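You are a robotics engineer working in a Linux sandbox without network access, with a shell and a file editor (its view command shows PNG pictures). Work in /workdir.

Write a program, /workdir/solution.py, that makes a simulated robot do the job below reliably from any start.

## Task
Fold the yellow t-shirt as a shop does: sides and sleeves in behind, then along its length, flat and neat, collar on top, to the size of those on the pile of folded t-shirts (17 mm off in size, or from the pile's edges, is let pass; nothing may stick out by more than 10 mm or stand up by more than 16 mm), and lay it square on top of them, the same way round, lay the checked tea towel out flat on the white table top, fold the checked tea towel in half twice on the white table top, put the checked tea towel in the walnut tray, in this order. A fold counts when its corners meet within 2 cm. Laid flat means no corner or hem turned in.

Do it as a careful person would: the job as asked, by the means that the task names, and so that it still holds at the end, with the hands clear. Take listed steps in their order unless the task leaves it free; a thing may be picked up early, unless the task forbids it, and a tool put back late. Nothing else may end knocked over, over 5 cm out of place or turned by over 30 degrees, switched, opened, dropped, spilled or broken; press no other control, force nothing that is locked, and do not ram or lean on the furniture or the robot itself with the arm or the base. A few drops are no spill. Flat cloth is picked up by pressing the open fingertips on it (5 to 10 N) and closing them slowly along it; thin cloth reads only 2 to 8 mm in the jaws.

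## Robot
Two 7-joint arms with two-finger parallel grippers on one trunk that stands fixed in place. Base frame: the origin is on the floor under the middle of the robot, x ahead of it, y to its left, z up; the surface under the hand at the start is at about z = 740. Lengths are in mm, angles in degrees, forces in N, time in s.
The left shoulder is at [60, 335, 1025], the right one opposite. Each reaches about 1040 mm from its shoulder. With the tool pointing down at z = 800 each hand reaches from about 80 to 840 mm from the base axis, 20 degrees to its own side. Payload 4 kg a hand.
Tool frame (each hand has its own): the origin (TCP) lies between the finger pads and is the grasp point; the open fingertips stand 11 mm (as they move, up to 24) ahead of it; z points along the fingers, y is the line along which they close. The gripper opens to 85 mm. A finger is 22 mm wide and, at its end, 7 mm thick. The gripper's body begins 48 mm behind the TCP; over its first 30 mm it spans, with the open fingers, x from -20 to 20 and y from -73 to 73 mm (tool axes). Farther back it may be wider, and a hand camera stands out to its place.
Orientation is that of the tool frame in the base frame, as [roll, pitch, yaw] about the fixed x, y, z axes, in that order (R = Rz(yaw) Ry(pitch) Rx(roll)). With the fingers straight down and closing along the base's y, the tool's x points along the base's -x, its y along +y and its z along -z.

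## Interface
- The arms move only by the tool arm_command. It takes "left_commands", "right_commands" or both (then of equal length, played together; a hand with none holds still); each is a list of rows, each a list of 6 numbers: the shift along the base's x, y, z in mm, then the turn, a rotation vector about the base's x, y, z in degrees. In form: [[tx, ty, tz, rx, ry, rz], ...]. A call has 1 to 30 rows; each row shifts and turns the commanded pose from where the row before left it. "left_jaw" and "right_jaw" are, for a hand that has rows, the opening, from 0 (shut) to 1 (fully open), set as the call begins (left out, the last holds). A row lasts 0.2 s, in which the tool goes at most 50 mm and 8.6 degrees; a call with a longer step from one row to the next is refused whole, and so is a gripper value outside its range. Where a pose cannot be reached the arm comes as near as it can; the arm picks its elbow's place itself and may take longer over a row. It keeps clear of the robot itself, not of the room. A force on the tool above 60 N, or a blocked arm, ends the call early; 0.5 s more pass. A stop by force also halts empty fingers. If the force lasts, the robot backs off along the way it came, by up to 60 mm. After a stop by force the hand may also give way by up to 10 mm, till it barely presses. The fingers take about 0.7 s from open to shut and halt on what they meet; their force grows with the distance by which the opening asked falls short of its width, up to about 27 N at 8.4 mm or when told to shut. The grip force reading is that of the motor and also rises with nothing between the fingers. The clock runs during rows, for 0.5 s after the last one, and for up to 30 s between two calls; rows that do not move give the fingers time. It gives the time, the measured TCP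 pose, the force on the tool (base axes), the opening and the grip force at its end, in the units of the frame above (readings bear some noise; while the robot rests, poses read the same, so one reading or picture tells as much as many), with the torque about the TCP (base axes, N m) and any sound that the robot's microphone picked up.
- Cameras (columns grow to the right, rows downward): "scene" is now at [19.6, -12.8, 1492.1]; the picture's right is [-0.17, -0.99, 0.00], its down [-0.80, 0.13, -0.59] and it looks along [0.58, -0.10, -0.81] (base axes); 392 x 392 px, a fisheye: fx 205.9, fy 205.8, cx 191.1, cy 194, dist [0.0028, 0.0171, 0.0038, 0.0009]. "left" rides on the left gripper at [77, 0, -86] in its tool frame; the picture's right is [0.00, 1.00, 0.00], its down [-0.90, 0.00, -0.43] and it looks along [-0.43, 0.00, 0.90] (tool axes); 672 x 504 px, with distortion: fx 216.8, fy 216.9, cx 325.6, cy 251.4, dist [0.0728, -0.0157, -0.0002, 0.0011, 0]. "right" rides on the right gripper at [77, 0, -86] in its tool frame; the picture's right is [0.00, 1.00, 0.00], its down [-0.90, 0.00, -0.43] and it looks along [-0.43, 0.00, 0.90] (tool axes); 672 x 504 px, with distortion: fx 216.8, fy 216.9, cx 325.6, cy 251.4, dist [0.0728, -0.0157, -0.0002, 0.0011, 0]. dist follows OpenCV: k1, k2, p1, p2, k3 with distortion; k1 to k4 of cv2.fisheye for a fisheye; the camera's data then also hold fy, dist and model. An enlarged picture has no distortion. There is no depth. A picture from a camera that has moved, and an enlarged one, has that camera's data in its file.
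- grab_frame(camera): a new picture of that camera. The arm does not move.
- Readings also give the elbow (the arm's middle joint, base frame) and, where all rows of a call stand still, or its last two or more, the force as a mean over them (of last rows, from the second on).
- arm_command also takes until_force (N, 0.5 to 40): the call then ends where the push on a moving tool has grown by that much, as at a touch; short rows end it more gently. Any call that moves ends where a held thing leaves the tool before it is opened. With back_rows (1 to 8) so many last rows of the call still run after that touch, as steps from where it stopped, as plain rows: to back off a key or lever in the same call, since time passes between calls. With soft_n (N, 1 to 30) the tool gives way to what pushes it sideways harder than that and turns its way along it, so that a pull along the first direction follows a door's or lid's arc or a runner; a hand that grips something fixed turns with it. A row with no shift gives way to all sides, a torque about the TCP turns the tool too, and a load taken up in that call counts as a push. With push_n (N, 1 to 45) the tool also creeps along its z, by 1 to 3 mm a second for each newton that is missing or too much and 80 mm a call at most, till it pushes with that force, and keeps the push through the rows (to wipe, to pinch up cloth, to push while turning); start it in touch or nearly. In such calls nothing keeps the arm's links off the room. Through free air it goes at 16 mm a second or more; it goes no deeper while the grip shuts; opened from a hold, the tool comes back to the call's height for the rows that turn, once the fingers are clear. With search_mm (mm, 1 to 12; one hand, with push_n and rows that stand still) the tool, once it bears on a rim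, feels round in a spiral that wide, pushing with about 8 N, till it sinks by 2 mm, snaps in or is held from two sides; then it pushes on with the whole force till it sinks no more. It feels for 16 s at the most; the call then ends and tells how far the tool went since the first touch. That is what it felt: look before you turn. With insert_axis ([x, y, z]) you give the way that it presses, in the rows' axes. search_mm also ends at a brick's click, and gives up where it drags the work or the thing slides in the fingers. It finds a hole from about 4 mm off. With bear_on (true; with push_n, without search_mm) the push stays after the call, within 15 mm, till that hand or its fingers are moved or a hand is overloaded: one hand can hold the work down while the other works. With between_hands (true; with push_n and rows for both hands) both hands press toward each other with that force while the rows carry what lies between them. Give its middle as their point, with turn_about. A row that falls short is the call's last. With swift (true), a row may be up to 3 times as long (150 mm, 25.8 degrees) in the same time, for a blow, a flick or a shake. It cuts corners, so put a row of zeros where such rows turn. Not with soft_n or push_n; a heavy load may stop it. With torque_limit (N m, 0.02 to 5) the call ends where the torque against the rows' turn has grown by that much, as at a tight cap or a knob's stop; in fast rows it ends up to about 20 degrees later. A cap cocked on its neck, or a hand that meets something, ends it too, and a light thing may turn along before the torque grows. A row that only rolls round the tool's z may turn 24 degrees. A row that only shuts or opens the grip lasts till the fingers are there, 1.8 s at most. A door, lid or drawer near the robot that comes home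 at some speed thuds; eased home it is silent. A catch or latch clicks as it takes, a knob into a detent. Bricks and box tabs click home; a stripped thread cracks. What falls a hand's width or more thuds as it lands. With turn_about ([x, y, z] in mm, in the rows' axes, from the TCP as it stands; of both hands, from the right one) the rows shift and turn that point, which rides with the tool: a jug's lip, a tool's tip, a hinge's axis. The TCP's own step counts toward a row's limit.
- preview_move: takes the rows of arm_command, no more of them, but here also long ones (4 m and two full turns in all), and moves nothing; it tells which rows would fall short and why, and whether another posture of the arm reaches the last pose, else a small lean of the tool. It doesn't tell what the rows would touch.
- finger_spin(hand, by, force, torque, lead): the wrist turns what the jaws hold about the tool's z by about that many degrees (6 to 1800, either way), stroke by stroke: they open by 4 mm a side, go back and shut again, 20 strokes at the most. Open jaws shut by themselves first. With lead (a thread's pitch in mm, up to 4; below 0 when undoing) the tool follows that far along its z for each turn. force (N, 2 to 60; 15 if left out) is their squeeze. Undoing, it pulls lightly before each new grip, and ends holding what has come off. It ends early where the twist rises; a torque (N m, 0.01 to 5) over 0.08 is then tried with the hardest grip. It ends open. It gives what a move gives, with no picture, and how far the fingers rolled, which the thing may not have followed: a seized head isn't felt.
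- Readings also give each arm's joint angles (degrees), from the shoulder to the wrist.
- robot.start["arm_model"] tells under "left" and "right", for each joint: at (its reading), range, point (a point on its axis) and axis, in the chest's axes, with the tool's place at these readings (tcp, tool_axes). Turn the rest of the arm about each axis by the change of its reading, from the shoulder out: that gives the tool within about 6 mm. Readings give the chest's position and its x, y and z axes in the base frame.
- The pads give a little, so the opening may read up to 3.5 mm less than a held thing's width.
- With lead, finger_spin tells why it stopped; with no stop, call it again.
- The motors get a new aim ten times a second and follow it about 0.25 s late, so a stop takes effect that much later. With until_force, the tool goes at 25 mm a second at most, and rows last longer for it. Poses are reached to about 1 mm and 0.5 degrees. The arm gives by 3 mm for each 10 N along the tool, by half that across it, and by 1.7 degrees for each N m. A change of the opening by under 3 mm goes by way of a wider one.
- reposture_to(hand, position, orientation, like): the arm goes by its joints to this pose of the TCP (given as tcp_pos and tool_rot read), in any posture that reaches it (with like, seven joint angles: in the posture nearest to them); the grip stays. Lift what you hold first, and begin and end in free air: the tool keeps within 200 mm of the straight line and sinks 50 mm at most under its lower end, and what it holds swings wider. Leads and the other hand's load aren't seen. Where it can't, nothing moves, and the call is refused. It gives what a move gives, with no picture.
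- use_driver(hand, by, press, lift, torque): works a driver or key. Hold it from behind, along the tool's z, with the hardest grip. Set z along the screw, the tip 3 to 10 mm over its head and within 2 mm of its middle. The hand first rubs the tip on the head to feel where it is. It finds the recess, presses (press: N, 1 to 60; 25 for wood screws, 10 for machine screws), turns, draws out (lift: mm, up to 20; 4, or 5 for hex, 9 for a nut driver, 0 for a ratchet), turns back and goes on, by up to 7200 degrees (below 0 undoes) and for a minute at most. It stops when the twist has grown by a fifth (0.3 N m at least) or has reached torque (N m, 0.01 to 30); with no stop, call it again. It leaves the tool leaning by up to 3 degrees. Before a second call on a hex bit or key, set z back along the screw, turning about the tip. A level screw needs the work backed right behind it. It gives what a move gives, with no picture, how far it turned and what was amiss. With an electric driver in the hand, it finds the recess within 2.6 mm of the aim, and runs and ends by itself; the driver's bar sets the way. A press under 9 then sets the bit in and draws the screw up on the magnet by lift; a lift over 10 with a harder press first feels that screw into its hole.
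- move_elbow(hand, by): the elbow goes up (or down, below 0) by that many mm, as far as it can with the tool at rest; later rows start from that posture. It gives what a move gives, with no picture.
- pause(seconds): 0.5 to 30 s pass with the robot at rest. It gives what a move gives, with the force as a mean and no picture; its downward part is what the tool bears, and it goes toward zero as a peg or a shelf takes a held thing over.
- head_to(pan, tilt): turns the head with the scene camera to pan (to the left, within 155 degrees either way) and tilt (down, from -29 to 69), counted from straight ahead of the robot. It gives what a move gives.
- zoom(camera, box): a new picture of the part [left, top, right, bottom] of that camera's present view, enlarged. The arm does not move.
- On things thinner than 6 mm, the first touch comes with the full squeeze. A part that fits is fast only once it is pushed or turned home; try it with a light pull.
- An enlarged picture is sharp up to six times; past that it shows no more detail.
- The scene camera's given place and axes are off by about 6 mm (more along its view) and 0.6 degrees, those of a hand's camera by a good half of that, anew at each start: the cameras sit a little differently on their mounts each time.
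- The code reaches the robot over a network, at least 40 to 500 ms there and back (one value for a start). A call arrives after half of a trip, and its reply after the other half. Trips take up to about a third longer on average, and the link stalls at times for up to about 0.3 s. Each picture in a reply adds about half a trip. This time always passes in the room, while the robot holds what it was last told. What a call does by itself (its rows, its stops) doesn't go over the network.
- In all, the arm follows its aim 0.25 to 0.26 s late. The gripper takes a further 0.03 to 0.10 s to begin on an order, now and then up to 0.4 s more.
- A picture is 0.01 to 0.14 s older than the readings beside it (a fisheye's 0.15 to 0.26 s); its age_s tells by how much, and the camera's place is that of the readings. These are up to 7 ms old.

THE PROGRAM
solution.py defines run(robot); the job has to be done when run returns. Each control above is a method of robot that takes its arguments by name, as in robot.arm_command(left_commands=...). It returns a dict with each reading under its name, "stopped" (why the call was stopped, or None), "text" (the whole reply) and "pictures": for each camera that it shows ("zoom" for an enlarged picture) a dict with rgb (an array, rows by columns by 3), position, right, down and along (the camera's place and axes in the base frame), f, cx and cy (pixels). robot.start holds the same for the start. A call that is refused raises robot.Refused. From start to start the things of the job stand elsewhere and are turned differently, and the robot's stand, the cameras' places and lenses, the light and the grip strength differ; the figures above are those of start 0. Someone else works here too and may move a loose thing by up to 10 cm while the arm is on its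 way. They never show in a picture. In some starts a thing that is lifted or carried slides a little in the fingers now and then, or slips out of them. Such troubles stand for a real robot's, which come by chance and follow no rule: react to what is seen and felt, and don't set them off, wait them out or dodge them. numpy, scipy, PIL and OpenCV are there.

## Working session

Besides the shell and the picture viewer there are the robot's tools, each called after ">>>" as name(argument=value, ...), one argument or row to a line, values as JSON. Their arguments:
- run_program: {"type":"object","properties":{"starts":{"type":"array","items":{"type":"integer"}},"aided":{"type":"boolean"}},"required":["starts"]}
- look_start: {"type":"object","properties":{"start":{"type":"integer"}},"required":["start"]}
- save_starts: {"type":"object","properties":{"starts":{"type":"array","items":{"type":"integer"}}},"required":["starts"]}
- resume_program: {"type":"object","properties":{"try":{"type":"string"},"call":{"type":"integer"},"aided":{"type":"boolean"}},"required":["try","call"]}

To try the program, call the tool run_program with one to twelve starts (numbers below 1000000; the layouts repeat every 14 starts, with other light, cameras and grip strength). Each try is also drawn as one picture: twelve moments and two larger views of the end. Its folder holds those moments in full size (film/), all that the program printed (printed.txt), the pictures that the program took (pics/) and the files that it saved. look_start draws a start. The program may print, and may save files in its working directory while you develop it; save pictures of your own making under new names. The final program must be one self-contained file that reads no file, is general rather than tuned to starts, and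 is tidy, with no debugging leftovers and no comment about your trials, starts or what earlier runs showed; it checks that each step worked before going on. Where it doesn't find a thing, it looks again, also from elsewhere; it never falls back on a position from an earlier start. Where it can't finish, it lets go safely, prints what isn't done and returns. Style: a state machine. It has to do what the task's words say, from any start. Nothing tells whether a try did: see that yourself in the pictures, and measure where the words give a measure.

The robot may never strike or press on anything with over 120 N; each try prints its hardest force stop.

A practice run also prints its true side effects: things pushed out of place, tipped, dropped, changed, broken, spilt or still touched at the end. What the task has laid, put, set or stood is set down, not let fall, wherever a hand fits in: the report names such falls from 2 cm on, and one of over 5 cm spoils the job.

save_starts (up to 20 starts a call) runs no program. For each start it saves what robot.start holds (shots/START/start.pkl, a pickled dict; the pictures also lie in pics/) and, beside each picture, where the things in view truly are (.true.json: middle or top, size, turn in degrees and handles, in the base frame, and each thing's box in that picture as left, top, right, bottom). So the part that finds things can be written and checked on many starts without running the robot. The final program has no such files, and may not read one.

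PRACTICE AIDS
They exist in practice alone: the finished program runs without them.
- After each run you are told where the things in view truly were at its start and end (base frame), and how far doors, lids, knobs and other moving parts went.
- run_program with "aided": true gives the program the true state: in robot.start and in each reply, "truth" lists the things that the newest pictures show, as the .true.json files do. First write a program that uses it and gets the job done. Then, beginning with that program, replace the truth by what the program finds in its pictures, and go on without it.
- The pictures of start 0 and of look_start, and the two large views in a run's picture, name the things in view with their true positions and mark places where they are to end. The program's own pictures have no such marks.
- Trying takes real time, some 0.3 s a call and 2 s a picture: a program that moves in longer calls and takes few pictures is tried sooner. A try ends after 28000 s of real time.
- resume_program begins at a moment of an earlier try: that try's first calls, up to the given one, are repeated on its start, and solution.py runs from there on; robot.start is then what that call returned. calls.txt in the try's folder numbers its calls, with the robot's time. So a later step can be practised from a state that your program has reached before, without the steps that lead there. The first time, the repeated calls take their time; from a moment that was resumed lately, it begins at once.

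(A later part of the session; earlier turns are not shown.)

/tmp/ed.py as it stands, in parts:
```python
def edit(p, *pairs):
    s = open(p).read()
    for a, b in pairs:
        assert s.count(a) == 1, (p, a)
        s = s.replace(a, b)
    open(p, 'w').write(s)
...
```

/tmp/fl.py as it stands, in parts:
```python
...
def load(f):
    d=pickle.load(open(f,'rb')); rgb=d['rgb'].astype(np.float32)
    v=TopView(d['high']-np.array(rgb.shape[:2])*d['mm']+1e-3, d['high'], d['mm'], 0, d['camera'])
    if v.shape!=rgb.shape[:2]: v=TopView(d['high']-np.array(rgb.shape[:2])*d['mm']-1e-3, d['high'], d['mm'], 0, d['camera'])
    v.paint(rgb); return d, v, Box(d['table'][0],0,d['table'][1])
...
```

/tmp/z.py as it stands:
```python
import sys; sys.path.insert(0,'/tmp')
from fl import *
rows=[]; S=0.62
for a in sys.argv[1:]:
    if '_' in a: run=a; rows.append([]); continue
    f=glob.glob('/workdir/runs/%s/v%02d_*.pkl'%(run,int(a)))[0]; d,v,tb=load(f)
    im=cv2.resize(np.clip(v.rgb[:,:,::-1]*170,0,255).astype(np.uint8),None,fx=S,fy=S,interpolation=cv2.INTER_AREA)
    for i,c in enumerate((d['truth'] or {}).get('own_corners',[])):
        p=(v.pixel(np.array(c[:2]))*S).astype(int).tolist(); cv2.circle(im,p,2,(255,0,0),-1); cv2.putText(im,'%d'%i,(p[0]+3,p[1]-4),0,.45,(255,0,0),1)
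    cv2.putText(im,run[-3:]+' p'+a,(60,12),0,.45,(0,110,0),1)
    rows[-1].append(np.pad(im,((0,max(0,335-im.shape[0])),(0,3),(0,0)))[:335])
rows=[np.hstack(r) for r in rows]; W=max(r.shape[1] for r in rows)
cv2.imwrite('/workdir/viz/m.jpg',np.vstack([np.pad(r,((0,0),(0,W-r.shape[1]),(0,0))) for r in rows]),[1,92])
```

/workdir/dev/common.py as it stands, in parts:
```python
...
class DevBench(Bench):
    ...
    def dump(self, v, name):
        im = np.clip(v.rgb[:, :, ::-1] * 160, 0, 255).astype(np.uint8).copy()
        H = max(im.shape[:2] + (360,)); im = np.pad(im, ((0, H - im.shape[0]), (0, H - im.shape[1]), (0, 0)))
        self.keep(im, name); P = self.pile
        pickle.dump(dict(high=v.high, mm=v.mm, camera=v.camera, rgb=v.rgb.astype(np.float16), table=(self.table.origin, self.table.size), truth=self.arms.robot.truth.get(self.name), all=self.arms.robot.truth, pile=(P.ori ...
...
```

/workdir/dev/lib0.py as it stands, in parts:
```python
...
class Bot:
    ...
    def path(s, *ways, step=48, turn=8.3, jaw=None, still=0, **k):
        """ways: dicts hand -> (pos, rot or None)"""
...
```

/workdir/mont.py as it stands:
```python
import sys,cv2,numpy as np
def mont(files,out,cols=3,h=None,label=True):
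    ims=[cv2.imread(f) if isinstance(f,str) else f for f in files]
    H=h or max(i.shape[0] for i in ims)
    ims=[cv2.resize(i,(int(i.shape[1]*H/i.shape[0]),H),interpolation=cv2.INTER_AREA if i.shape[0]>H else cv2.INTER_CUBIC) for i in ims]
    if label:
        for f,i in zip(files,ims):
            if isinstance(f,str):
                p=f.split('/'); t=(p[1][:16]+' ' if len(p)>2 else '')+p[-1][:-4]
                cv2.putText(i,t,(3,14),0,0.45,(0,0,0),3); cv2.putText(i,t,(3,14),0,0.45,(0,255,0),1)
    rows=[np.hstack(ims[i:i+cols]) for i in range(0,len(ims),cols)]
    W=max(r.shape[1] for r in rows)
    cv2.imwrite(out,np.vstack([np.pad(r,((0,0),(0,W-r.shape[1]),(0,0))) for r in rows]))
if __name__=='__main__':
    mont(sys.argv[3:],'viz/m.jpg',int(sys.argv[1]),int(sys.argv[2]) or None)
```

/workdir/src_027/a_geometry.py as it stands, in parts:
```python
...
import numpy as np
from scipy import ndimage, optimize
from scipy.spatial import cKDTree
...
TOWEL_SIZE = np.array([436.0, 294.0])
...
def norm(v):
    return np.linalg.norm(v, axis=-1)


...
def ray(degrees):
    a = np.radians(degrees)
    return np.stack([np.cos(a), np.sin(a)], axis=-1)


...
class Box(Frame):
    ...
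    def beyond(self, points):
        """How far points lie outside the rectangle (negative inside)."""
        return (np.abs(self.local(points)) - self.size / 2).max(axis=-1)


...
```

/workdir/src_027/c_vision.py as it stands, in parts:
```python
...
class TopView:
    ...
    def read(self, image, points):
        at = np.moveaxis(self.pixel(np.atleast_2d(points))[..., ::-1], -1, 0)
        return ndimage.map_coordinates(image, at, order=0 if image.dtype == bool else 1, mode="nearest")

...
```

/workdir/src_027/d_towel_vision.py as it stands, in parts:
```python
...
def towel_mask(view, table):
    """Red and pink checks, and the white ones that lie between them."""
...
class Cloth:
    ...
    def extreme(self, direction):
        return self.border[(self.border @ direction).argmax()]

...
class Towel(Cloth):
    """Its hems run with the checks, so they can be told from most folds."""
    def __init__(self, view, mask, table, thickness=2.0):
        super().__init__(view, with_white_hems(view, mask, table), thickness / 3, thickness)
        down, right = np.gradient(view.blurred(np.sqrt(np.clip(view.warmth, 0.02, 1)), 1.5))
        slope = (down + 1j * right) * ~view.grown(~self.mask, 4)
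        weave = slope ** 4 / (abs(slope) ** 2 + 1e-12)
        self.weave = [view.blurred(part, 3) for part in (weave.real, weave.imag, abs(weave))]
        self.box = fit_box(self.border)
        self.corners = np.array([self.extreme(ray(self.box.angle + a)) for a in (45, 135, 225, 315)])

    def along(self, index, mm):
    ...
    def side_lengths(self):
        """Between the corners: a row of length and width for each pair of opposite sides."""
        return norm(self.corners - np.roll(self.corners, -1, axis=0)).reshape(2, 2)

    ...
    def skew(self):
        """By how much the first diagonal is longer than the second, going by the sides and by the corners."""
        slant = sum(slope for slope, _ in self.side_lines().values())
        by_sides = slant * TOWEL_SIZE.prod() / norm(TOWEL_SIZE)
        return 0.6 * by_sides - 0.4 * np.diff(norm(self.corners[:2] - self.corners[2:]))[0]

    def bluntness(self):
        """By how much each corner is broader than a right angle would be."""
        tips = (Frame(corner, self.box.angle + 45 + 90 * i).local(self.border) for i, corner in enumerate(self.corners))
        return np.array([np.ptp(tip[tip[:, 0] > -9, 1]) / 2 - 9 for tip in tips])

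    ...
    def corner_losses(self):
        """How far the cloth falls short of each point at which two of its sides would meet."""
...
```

View /workdir/viz/m.jpg

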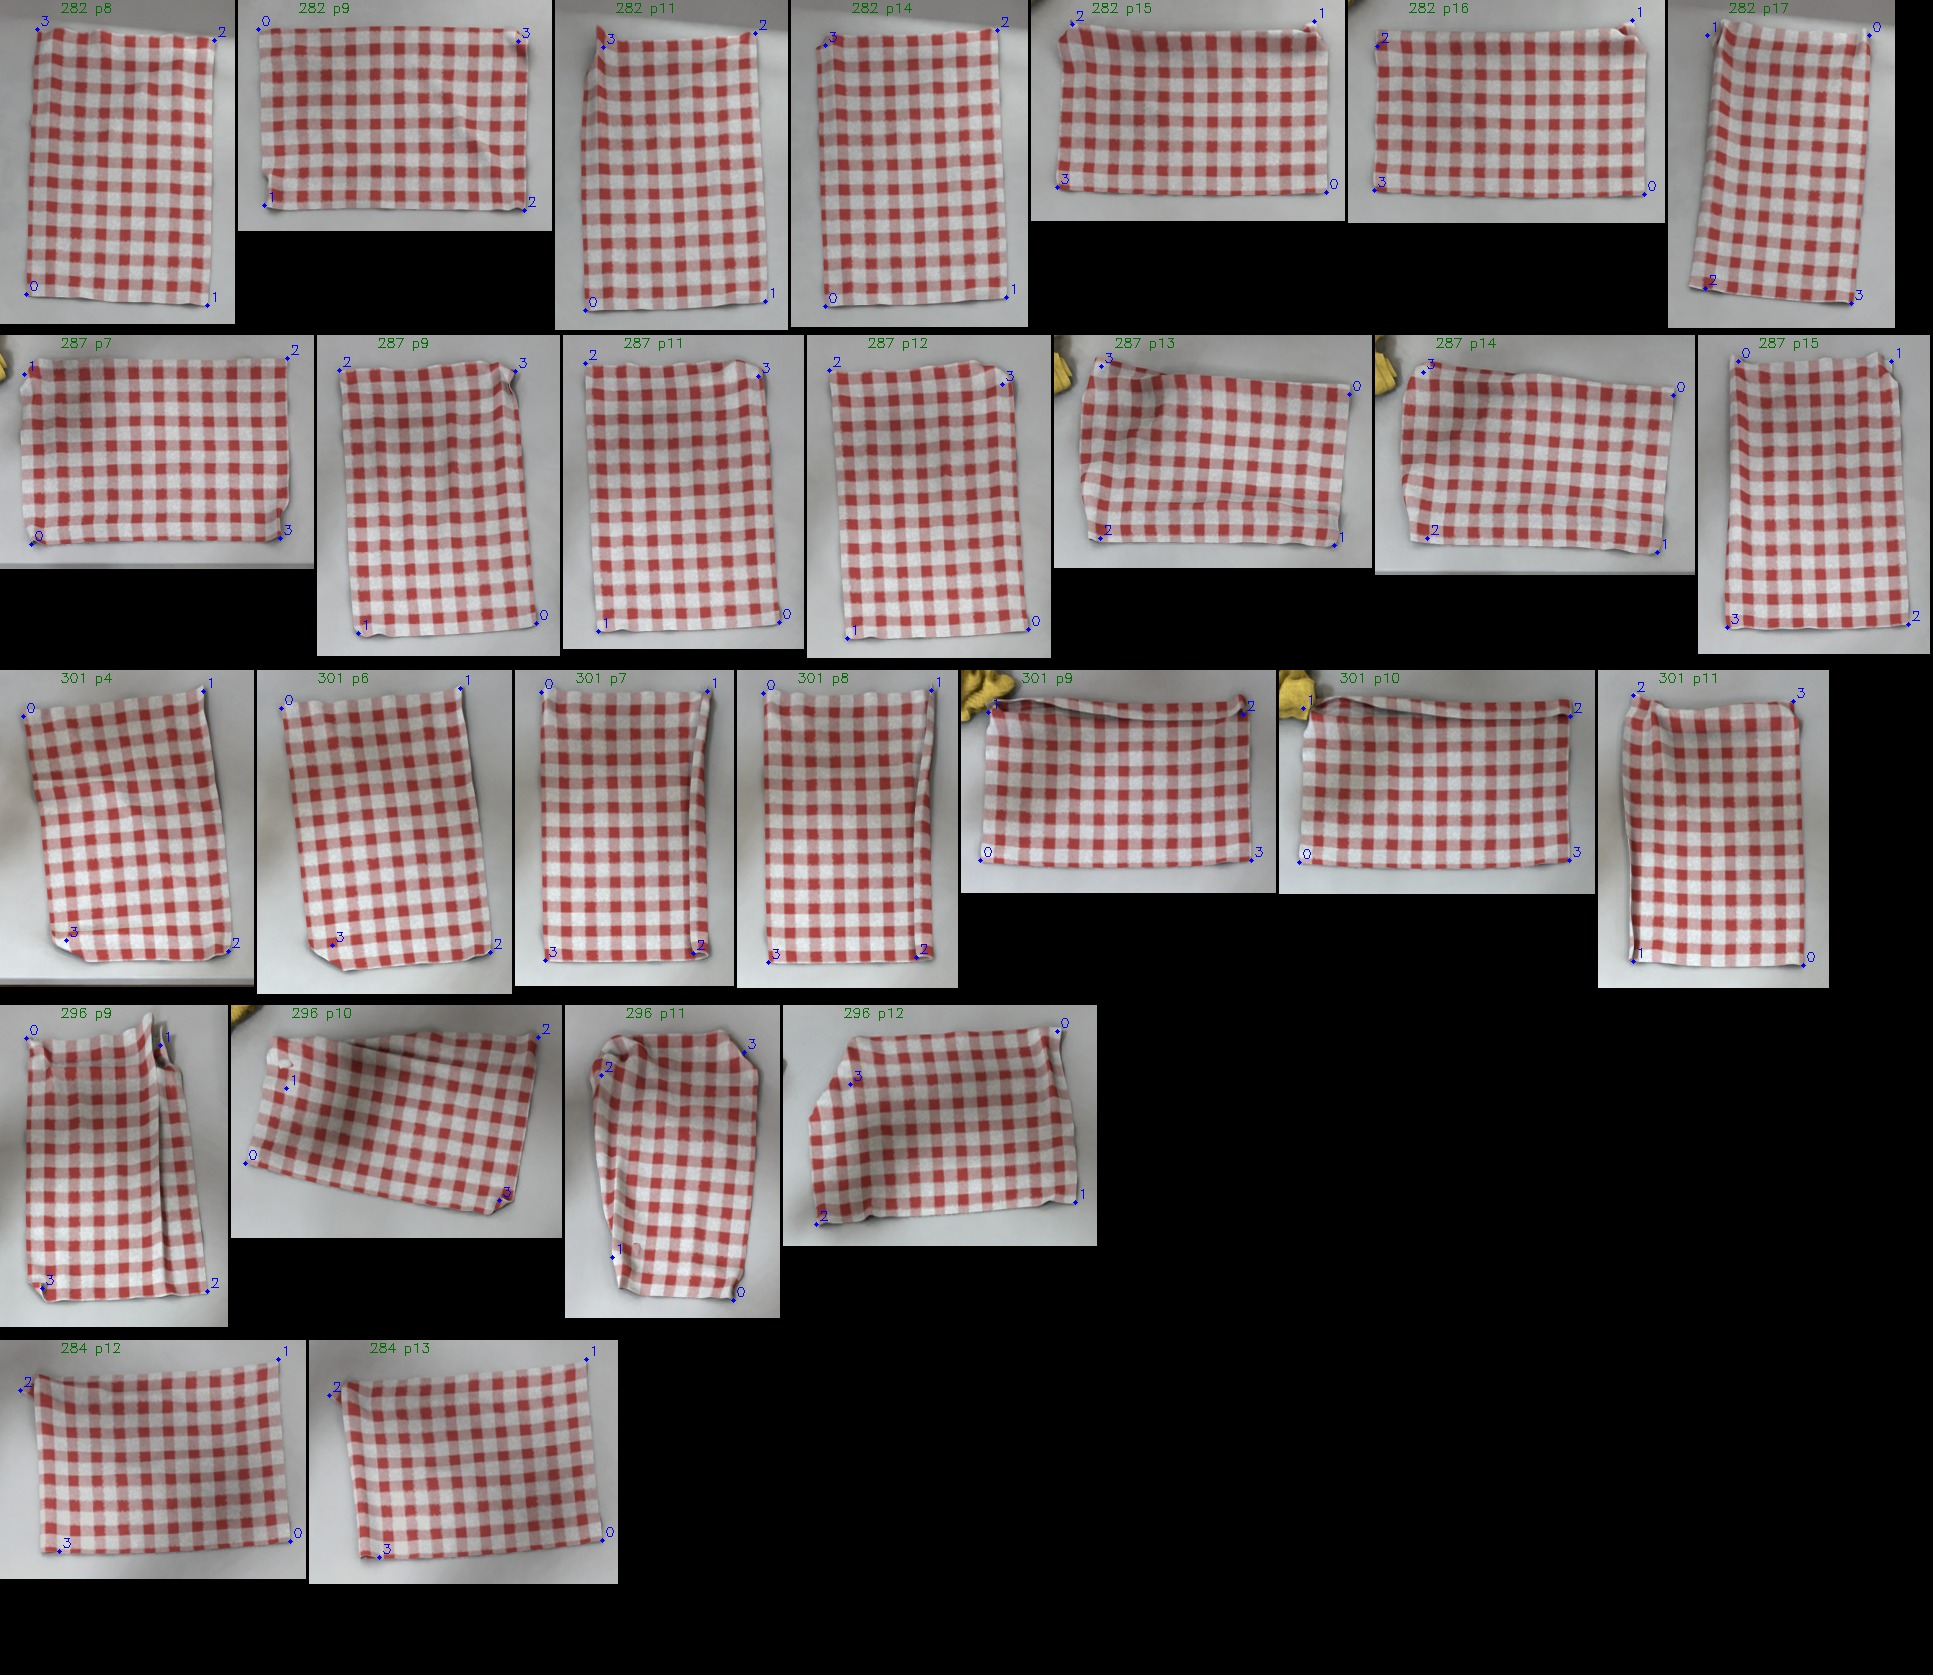

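```bash
cd /workdir && cat > /tmp/ds.py <<'E'
import sys; sys.path.insert(0,'/tmp')
from fl import *
from multiprocessing import Pool
def one(f):
    d,v,tb=load(f); T=d['truth']
    if not T or T['lies_open']<0.93: return
    t=Towel(v,towel_mask(v,tb),tb); c=np.array(T['own_corners'])-[0,0,740]
    idx=[norm(c[:,:2]-k).argmin() for k in t.corners]; c=c[idx]
    if len(set(idx))<4 or tb.beyond(t.border).max()>0: return
    cell=[v.read(v.warmth,np.array([k-6*ray(t.box.angle+45+90*i)]))[0] for i,k in enumerate(t.corners)]
    return dict(f=f,open=T['lies_open'],ts=[436,294,436,294]-norm(c-np.roll(c,-1,0)),z=c[:,2],idx=idx,area=t.area/TOWEL_SIZE.prod(),short=(TOWEL_SIZE-t.side_lengths()).ravel(),loss=t.corner_losses(),blunt=t.bluntness(),skew=t.skew(),cell=cell,
      inn=np.array([(k-q[:2])@ray(t.box.angle+45+90*i) for i,(k,q) in enumerate(zip(t.corners,c))]),box=TOWEL_SIZE-t.box.size,top=T['top_z']-740)
if __name__=='__main__':
    fs=sorted(glob.glob('/workdir/runs/02[1-9]*/v*spread_towel_towel.pkl'))
    R=[r for r in Pool(8).map(one,fs) if r]; pickle.dump(R,open('/tmp/ds.pkl','wb')); print(len(R))
E
python3 /tmp/ds.py; cat > /tmp/ds2.py <<'E'
import pickle,numpy as np,re
R=pickle.load(open('/tmp/ds.pkl','rb')); I=lambda a: str(np.round(a).astype(int).tolist()).replace(' ','')
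n={}
for r in R:
    why=''.join(c for c,b in zip('ASLBK',(r['area']<=.938,r['short'].max()>=21,r['loss'].max()>=12,r['blunt'].max()>=9,abs(r['skew'])>=20)) if b)
    t=r['ts'].max(); cls='good' if t<=13 and r['open']>=.965 else 'bad' if t>=22 else 'mid'
    n[cls,not why]=n.get((cls,not why),0)+1
    if (cls=='good' and why) or (cls=='bad' and not why):
        print(cls,why,re.search(r'start(\d+/v\d+)',r['f']).group(1),r['open'],'true',I(r['ts']),'z',I(r['z']),'| a%.3f'%r['area'],'S',I(r['short']),'L',I(r['loss']),'B',I(r['blunt']),'K',I(r['skew']),'in',I(r['inn']),'box',I(r['box']),'white',r['idx'].index(1))
print(n)
E
python3 /tmp/ds2.py
```

```text
234
good S 154/v17 0.98 true [4,10,10,-1] z [1,3,1,6] | a0.962 S [0,24,12,6] L [7,2,0,4] B [0,2,2,0] K -4 in [-4,-1,-4,-4] box [8,5] white 0
good S 167/v15 0.98 true [2,3,13,3] z [2,1,5,1] | a0.967 S [5,5,26,1] L [5,9,-7,1] B [0,3,-1,5] K -4 in [-3,-3,-1,-6] box [11,2] white 0
bad  184/v12 0.98 true [6,1,19,24] z [1,3,1,1] | a0.964 S [13,9,20,11] L [7,-1,7,7] B [3,2,3,6] K 12 in [-4,-3,-6,10] box [8,4] white 1
bad  184/v13 0.98 true [5,0,18,24] z [2,2,1,1] | a0.967 S [10,9,21,12] L [7,-1,6,9] B [2,1,4,6] K 7 in [-3,-3,-6,9] box [9,3] white 1
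good S 195/v08 0.98 true [3,-4,12,1] z [1,1,1,1] | a0.964 S [6,4,22,4] L [3,4,3,-3] B [3,0,3,4] K -2 in [-1,-3,-7,-6] box [6,7] white 2
good S 198/v18 1.0 true [1,7,6,-2] z [4,1,3,3] | a0.973 S [0,21,12,2] L [3,5,3,2] B [1,4,4,0] K -7 in [-2,-6,-6,-3] box [5,4] white 2
good SL 226/v07 1.0 true [10,0,4,1] z [14,1,3,1] | a0.969 S [22,6,9,3] L [12,-2,-2,1] B [9,4,0,0] K -11 in [-4,-6,-4,-2] box [9,3] white 2
bad  231/v05 0.97 true [1,1,16,41] z [3,1,1,15] | a0.950 S [6,-2,20,4] L [7,7,4,-24] B [1,2,1,0] K 4 in [-4,-3,-1,31] box [13,5] white 2
good S 231/v08 0.99 true [3,13,3,-2] z [2,7,1,2] | a0.967 S [4,22,2,2] L [4,-2,0,2] B [0,-1,3,0] K 1 in [-2,-1,-4,-3] box [8,4] white 2
good S 240/v05 0.97 true [5,2,7,12] z [2,1,7,1] | a0.953 S [5,6,8,25] L [1,5,-1,1] B [3,-1,0,6] K -12 in [-3,-3,-2,-5] box [8,8] white 0
good S 259/v11 0.97 true [4,0,4,13] z [1,1,1,2] | a0.967 S [6,5,0,23] L [-4,6,4,2] B [3,0,2,2] K -4 in [-3,-3,-3,-1] box [7,5] white 1
good S 265/v05 0.99 true [0,11,6,1] z [6,1,1,1] | a0.973 S [4,25,-1,4] L [4,2,3,3] B [3,3,4,3] K -2 in [-3,-3,-2,-3] box [3,6] white 0
good S 275/v22 0.99 true [0,-1,12,1] z [1,3,1,1] | a0.968 S [5,-2,23,10] L [4,5,2,-1] B [2,2,0,3] K -3 in [-3,-4,-4,-7] box [8,4] white 2
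good K 278/v19 0.98 true [2,6,11,-2] z [2,1,8,9] | a0.958 S [6,9,12,3] L [2,1,-3,-1] B [1,2,-2,-1] K 23 in [-2,-4,0,-4] box [7,8] white 0
good S 278/v21 0.98 true [0,8,12,-4] z [2,4,1,7] | a0.968 S [5,21,7,1] L [3,-1,4,2] B [2,1,5,0] K 8 in [-2,-3,-4,-4] box [5,6] white 0
good L 282/v06 0.97 true [7,8,7,11] z [1,4,1,1] | a0.965 S [9,11,13,16] L [7,-3,13,4] B [2,3,3,2] K 19 in [-2,-1,-6,-3] box [6,7] white 0
good L 282/v07 0.99 true [9,8,8,1] z [1,4,1,1] | a0.970 S [10,12,15,6] L [5,-2,12,3] B [1,3,2,2] K 20 in [-2,-2,-6,-3] box [6,6] white 0
good L 282/v08 0.99 true [8,7,8,3] z [1,4,1,1] | a0.970 S [9,13,14,9] L [6,-2,13,3] B [1,3,4,2] K 18 in [-2,-2,-7,-3] box [7,4] white 0
good S 291/v09 0.98 true [2,12,7,-1] z [6,1,4,1] | a0.957 S [0,23,13,4] L [7,-1,-3,3] B [3,4,1,1] K -1 in [-4,-3,-6,-2] box [11,5] white 1
good SLB 305/v06 0.98 true [8,5,2,10] z [1,1,8,1] | a0.961 S [15,3,10,27] L [2,2,-2,19] B [1,2,1,14] K 5 in [-5,-3,0,-15] box [9,5] white 3
good SLB 305/v07 0.97 true [1,4,3,11] z [1,1,8,1] | a0.959 S [8,6,10,28] L [1,2,-2,15] B [1,2,2,15] K 7 in [-5,-2,-1,-16] box [8,6] white 3
good B 305/v08 1.0 true [5,-1,3,13] z [8,1,1,3] | a0.978 S [9,4,9,12] L [0,3,1,9] B [-1,3,1,10] K -3 in [-1,-3,-2,-3] box [5,3] white 1
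{('bad', False): 85, ('good', False): 19, ('good', True): 60, ('mid', False): 51, ('mid', True): 16, ('bad', True): 3}
```

```bash
cd /workdir && cat > /tmp/e29.py <<'E'
import sys; sys.path.insert(0,'/tmp')
from ed import *
edit('/workdir/src/d_towel_vision.py',('''        self.corners = np.array([self.extreme(ray(self.box.angle + a)) for a in (45, 135, 225, 315)])
''','''        self.corners = special.softmax(ray(self.box.angle + np.arange(45, 360, 90)) @ self.border.T / 2, 1) @ self.border
'''))
edit('/workdir/src/a_geometry.py',("import ndimage, optimize","import ndimage, optimize, special"))
E
python3 /tmp/e29.py; python3 /tmp/ds.py; cat > /tmp/ds3.py <<'E'
import pickle,numpy as np,re
R=pickle.load(open('/tmp/ds.pkl','rb')); I=lambda a: str(np.round(a).astype(int).tolist()).replace(' ','')
t=np.array([r['ts'].max() for r in R]); op=np.array([r['open'] for r in R])
F={'area':[100-100*r['area'] for r in R],'S':[r['short'].max() for r in R],'L':[r['loss'].max() for r in R],'-L':[-r['loss'].min() for r in R],'B':[r['blunt'].max() for r in R],'K':[abs(r['skew']) for r in R]}
for k,v in F.items():
    v=np.array(v); print(k,*[np.percentile(v[m],[10,50,80,90,97,100]).round(1) for m in ((t<=13)&(op>.965),(t>13)&(t<22),(t>=22)&(t<32))])
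for S,L,B,K in ((21,12,9,20),(21,13,10,22),(22,14,11,24),(23,14,11,24),(25,15,12,26),(28,16,13,28)):
    ok=(np.array(F['area'])<6.2)&(np.array(F['S'])<S)&(np.array(F['L'])<L)&(np.array(F['-L'])<14)&(np.array(F['B'])<B)&(np.array(F['K'])<K)
    print(S,L,B,K,[(ok[m].sum(),m.sum()) for m in ((t<=13)&(op>.965),(t>13)&(t<18),(t>=18)&(t<22),t>=22)].__repr__().replace('np.int64',''),[(re.search(r'start(\d+/v\d+)',r['f']).group(1),I(r['ts'])) for r,o in zip(R,ok) if o and r['ts'].max()>=20])
E
python3 /tmp/ds3.py
```

```text
234
area [2.4 3.4 4.2 4.4 4.9 5.3] [2.6 4.3 5.3 6.2 7.5 8.2] [3.3 5.1 6.6 8.5 8.6 8.8]
S [12.9 19.  21.6 22.7 24.6 27. ] [19.  23.1 28.3 29.7 32.6 36.8] [22.5 28.9 33.1 35.6 40.8 42.7]
L [ 3.5  5.4  8.3 10.7 12.8 18.7] [ 3.9  8.  11.9 13.8 17.7 27.6] [ 5.3 11.6 14.5 19.4 23.7 27.7]
-L [-0.5  1.9  3.1  4.5  6.5 10. ] [-1.8  1.5  4.8  6.4 11.1 16.4] [-2.4  1.4  3.5  5.9  7.9 10.8]
B [ 3.6  5.3  7.4  8.9 11.1 16.2] [ 3.9  8.3 12.1 14.8 16.9 26.7] [ 4.8  9.5 14.3 16.1 23.  25.5]
K [ 0.5  4.5 10.1 14.7 18.7 22.7] [ 1.   6.4 12.6 17.4 20.8 23.3] [ 2.6 11.2 22.4 25.8 31.3 31.3]
21 12 9 20 [((50), (79)), ((11), (41)), ((1), (25)), ((2), (88))] [('184/v12', '[6,1,19,24]'), ('184/v13', '[5,0,18,24]')]
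21 13 10 22 [((55), (79)), ((12), (41)), ((1), (25)), ((2), (88))] [('184/v12', '[6,1,19,24]'), ('184/v13', '[5,0,18,24]')]
22 14 11 24 [((65), (79)), ((16), (41)), ((2), (25)), ((2), (88))] [('184/v12', '[6,1,19,24]'), ('184/v13', '[5,0,18,24]')]
23 14 11 24 [((71), (79)), ((21), (41)), ((3), (25)), ((2), (88))] [('165/v17', '[21,19,9,0]'), ('184/v12', '[6,1,19,24]'), ('184/v13', '[5,0,18,24]')]
25 15 12 26 [((75), (79)), ((25), (41)), ((3), (25)), ((4), (88))] [('165/v17', '[21,19,9,0]'), ('175/v04', '[-1,1,26,0]'), ('184/v04', '[29,23,5,2]'), ('184/v12', '[6,1,19,24]'), ('184/v13', '[5,0,18,24]')]
28 16 13 28 [((77), (79)), ((31), (41)), ((9), (25)), ((7), (88))] [('165/v17', '[21,19,9,0]'), ('175/v04', '[-1,1,26,0]'), ('184/v04', '[29,23,5,2]'), ('184/v12', '[6,1,19,24]'), ('184/v13', '[5,0,18,24]'), ('221/v19', '[23,2,5,13]'), ('287/v09', '[12,7,29,11]'), ('293/v08', '[5,3,23,15]')]
```

```bash
cd /workdir && grep -A1 -E "^PIC (3|4) " runs/028_start305/log.txt | cut -c1-170; sed -n '/^59 /,/^75 /p' runs/028_start305/log.txt | grep -A2 -E "^(60|6[6-9]|7[0-2]) " | cut -c1-230 | grep -v "^--" | head -30; grep -E "^(59|60|61)\b" runs/028_start305/calls.txt | cut -c1-400; grep -l "passed its limit" runs/0[12]*/log.txt; python3 /tmp/z.py 028_start305 3 4; cp viz/m.jpg viz/m1.jpg;  python3 mont.py 3 400 runs/028*/v*check_shirt_top.jpg viz/m1.jpg
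```

```text
PIC 3 call 57
   T checke {'own_corners': [[559, 329, 741], [837, 370, 762], [717, 9, 742], [635, -81, 741]], 'lies_open': 0.76, 'top_z': 765, 'corners': [[559, 329, 741], [635, -81, 7
--
PIC 4 call 66
   T checke {'own_corners': [[559, 329, 741], [837, 370, 762], [717, 9, 742], [635, -81, 741]], 'lies_open': 0.76, 'top_z': 765, 'corners': [[559, 329, 741], [635, -81, 7
60 arm_command real 2.0 (370) sim 107.7 rows 4  stopped in row 4 (right hand): the force on the tool passed its limit at 60 N (the readings are from after the stop); the commanded pose is now the measured one
      l [575.5, 309.0, 789.2] F[-0.6, 0.5, -0.9] w37.8 g0 q[-10, 47, -20, 90, 20, 48, -29]
      r [644.0, -59.4, 792.4] F[0.3, 0.0, 0.5] w37.7 g0 q[16, 62, -23, 55, 22, 67, -26]
66 zoom real 1.2 (385)
PIC 4 call 66
   T checke {'own_corners': [[559, 329, 741], [837, 370, 762], [717, 9, 742], [635, -81, 741]], 'lies_open': 0.76, 'top_z': 765, 'corners': [[559, 329, 741], [635, -81, 741], [802, -55, 754], [837, 370, 762]], 'centre': [726, 147,
67 preview_move real 0.9 (386) every row is in reach
68 arm_command real 4.4 (390) sim 120.3 rows 13 {'left_jaw': 0.45, 'right_jaw': 0.45} 
      l [606.8, 301.4, 895.2] F[0.2, -0.7, -0.4] w37.8 g0 q[-9, 42, -22, 77, 16, 64, -25]
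      r [671.0, -40.4, 895.5] F[0.4, -0.7, 0.3] w37.7 g0 q[20, 62, -23, 35, 20, 86, -22]
69 arm_command real 3.4 (394) sim 121.9 rows 4  
      l [605.1, 301.7, 766.7] F[0.2, -0.4, 0.4] w37.8 g0 q[-8, 52, -19, 84, 20, 47, -29]
      r [669.3, -42.6, 766.8] F[0.0, 0.3, 0.4] w37.7 g0 q[18, 68, -22, 46, 21, 69, -24]
70 arm_command real 6.2 (400) sim 123.3 rows 3 {'push_n': 7.0} 
      l [605.8, 301.6, 764.1] F[-1.3, -0.1, 4.7] w38.3 g1 q[-8, 52, -19, 84, 20, 47, -29]
      r [669.8, -42.1, 764.1] F[-0.3, -0.3, 4.2] w38.0 g0 q[18, 68, -21, 46, 22, 69, -24]
71 arm_command real 23.6 (423) sim 129.0 rows 1 {'left_jaw': 0.0, 'right_jaw': 0.0, 'push_n': 7.0} 
      l [606.7, 301.8, 765.5] F[-1.4, 0.9, 6.4] w2.5 g10 q[-8, 52, -19, 84, 20, 48, -29]
      r [670.3, -41.6, 765.5] F[-0.4, 0.4, 6.5] w2.5 g7 q[18, 68, -21, 47, 22, 68, -24]
72 arm_command real 8.6 (432) sim 130.9 rows 1 {'left_jaw': 0.04, 'right_jaw': 0.04} 
      l [606.8, 301.3, 765.9] F[0.1, -0.7, 0.9] w3.2 g1 q[-8, 52, -19, 83, 20, 48, -29]
      r [670.1, -41.8, 766.0] F[-0.0, 0.7, 0.6] w3.1 g1 q[18, 67, -21, 47, 21, 68, -24]
59 106.1 s arm_command
60 107.7 s arm_command
61 109.0 s arm_command
runs/010_start51/log.txt
runs/021_start160/log.txt
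runs/023_start209/log.txt
runs/028_start305/log.txt
```

View /workdir/viz/m.jpg

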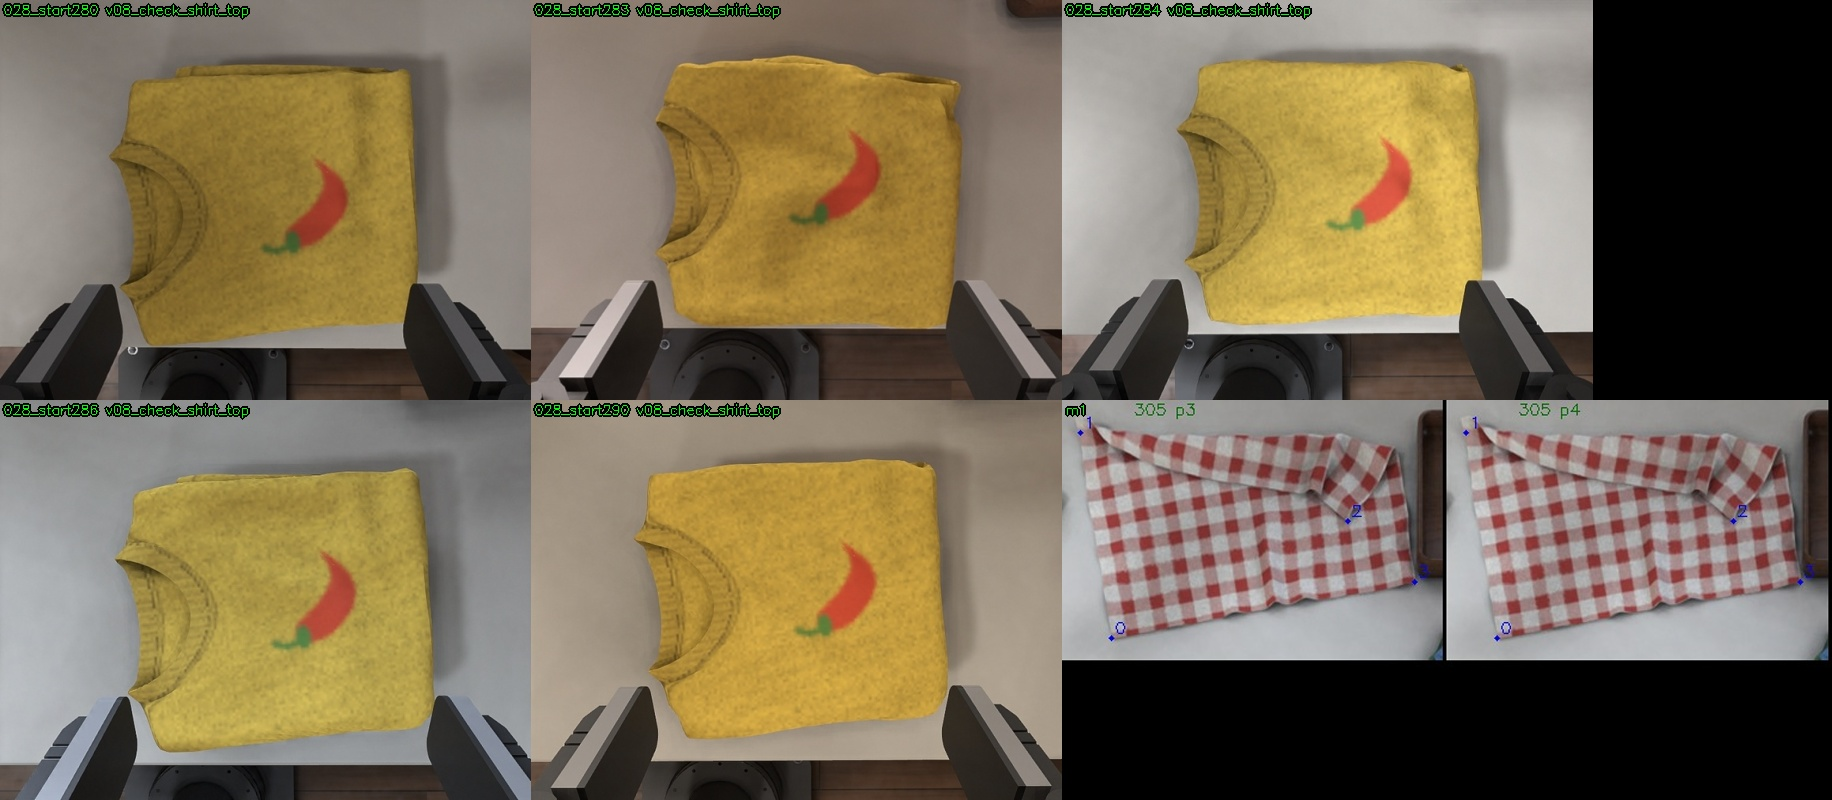

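```bash
cd /workdir; ls; wc -l src/*.py; cat build.sh
```

```text
build.sh
dev
log.txt
mont.py
pics
runs
shots
solution.py
src
src_009
src_010
src_011
src_016
src_019
src_021
src_023
src_025
src_027
start0
viz
   113 src/a_geometry.py
   346 src/b_motion.py
   274 src/c_vision.py
   190 src/d_towel_vision.py
    68 src/e_shirt_vision.py
   482 src/f_handling.py
   621 src/g_job.py
  2094 total
#!/bin/bash
cd /workdir
if [ "$1" = final ]; then cat src/*.py > solution.py; else cat src/*.py dev/harness.py "$@" > solution.py; fi
python3 -c "import solution" && wc -l solution.py; date
```

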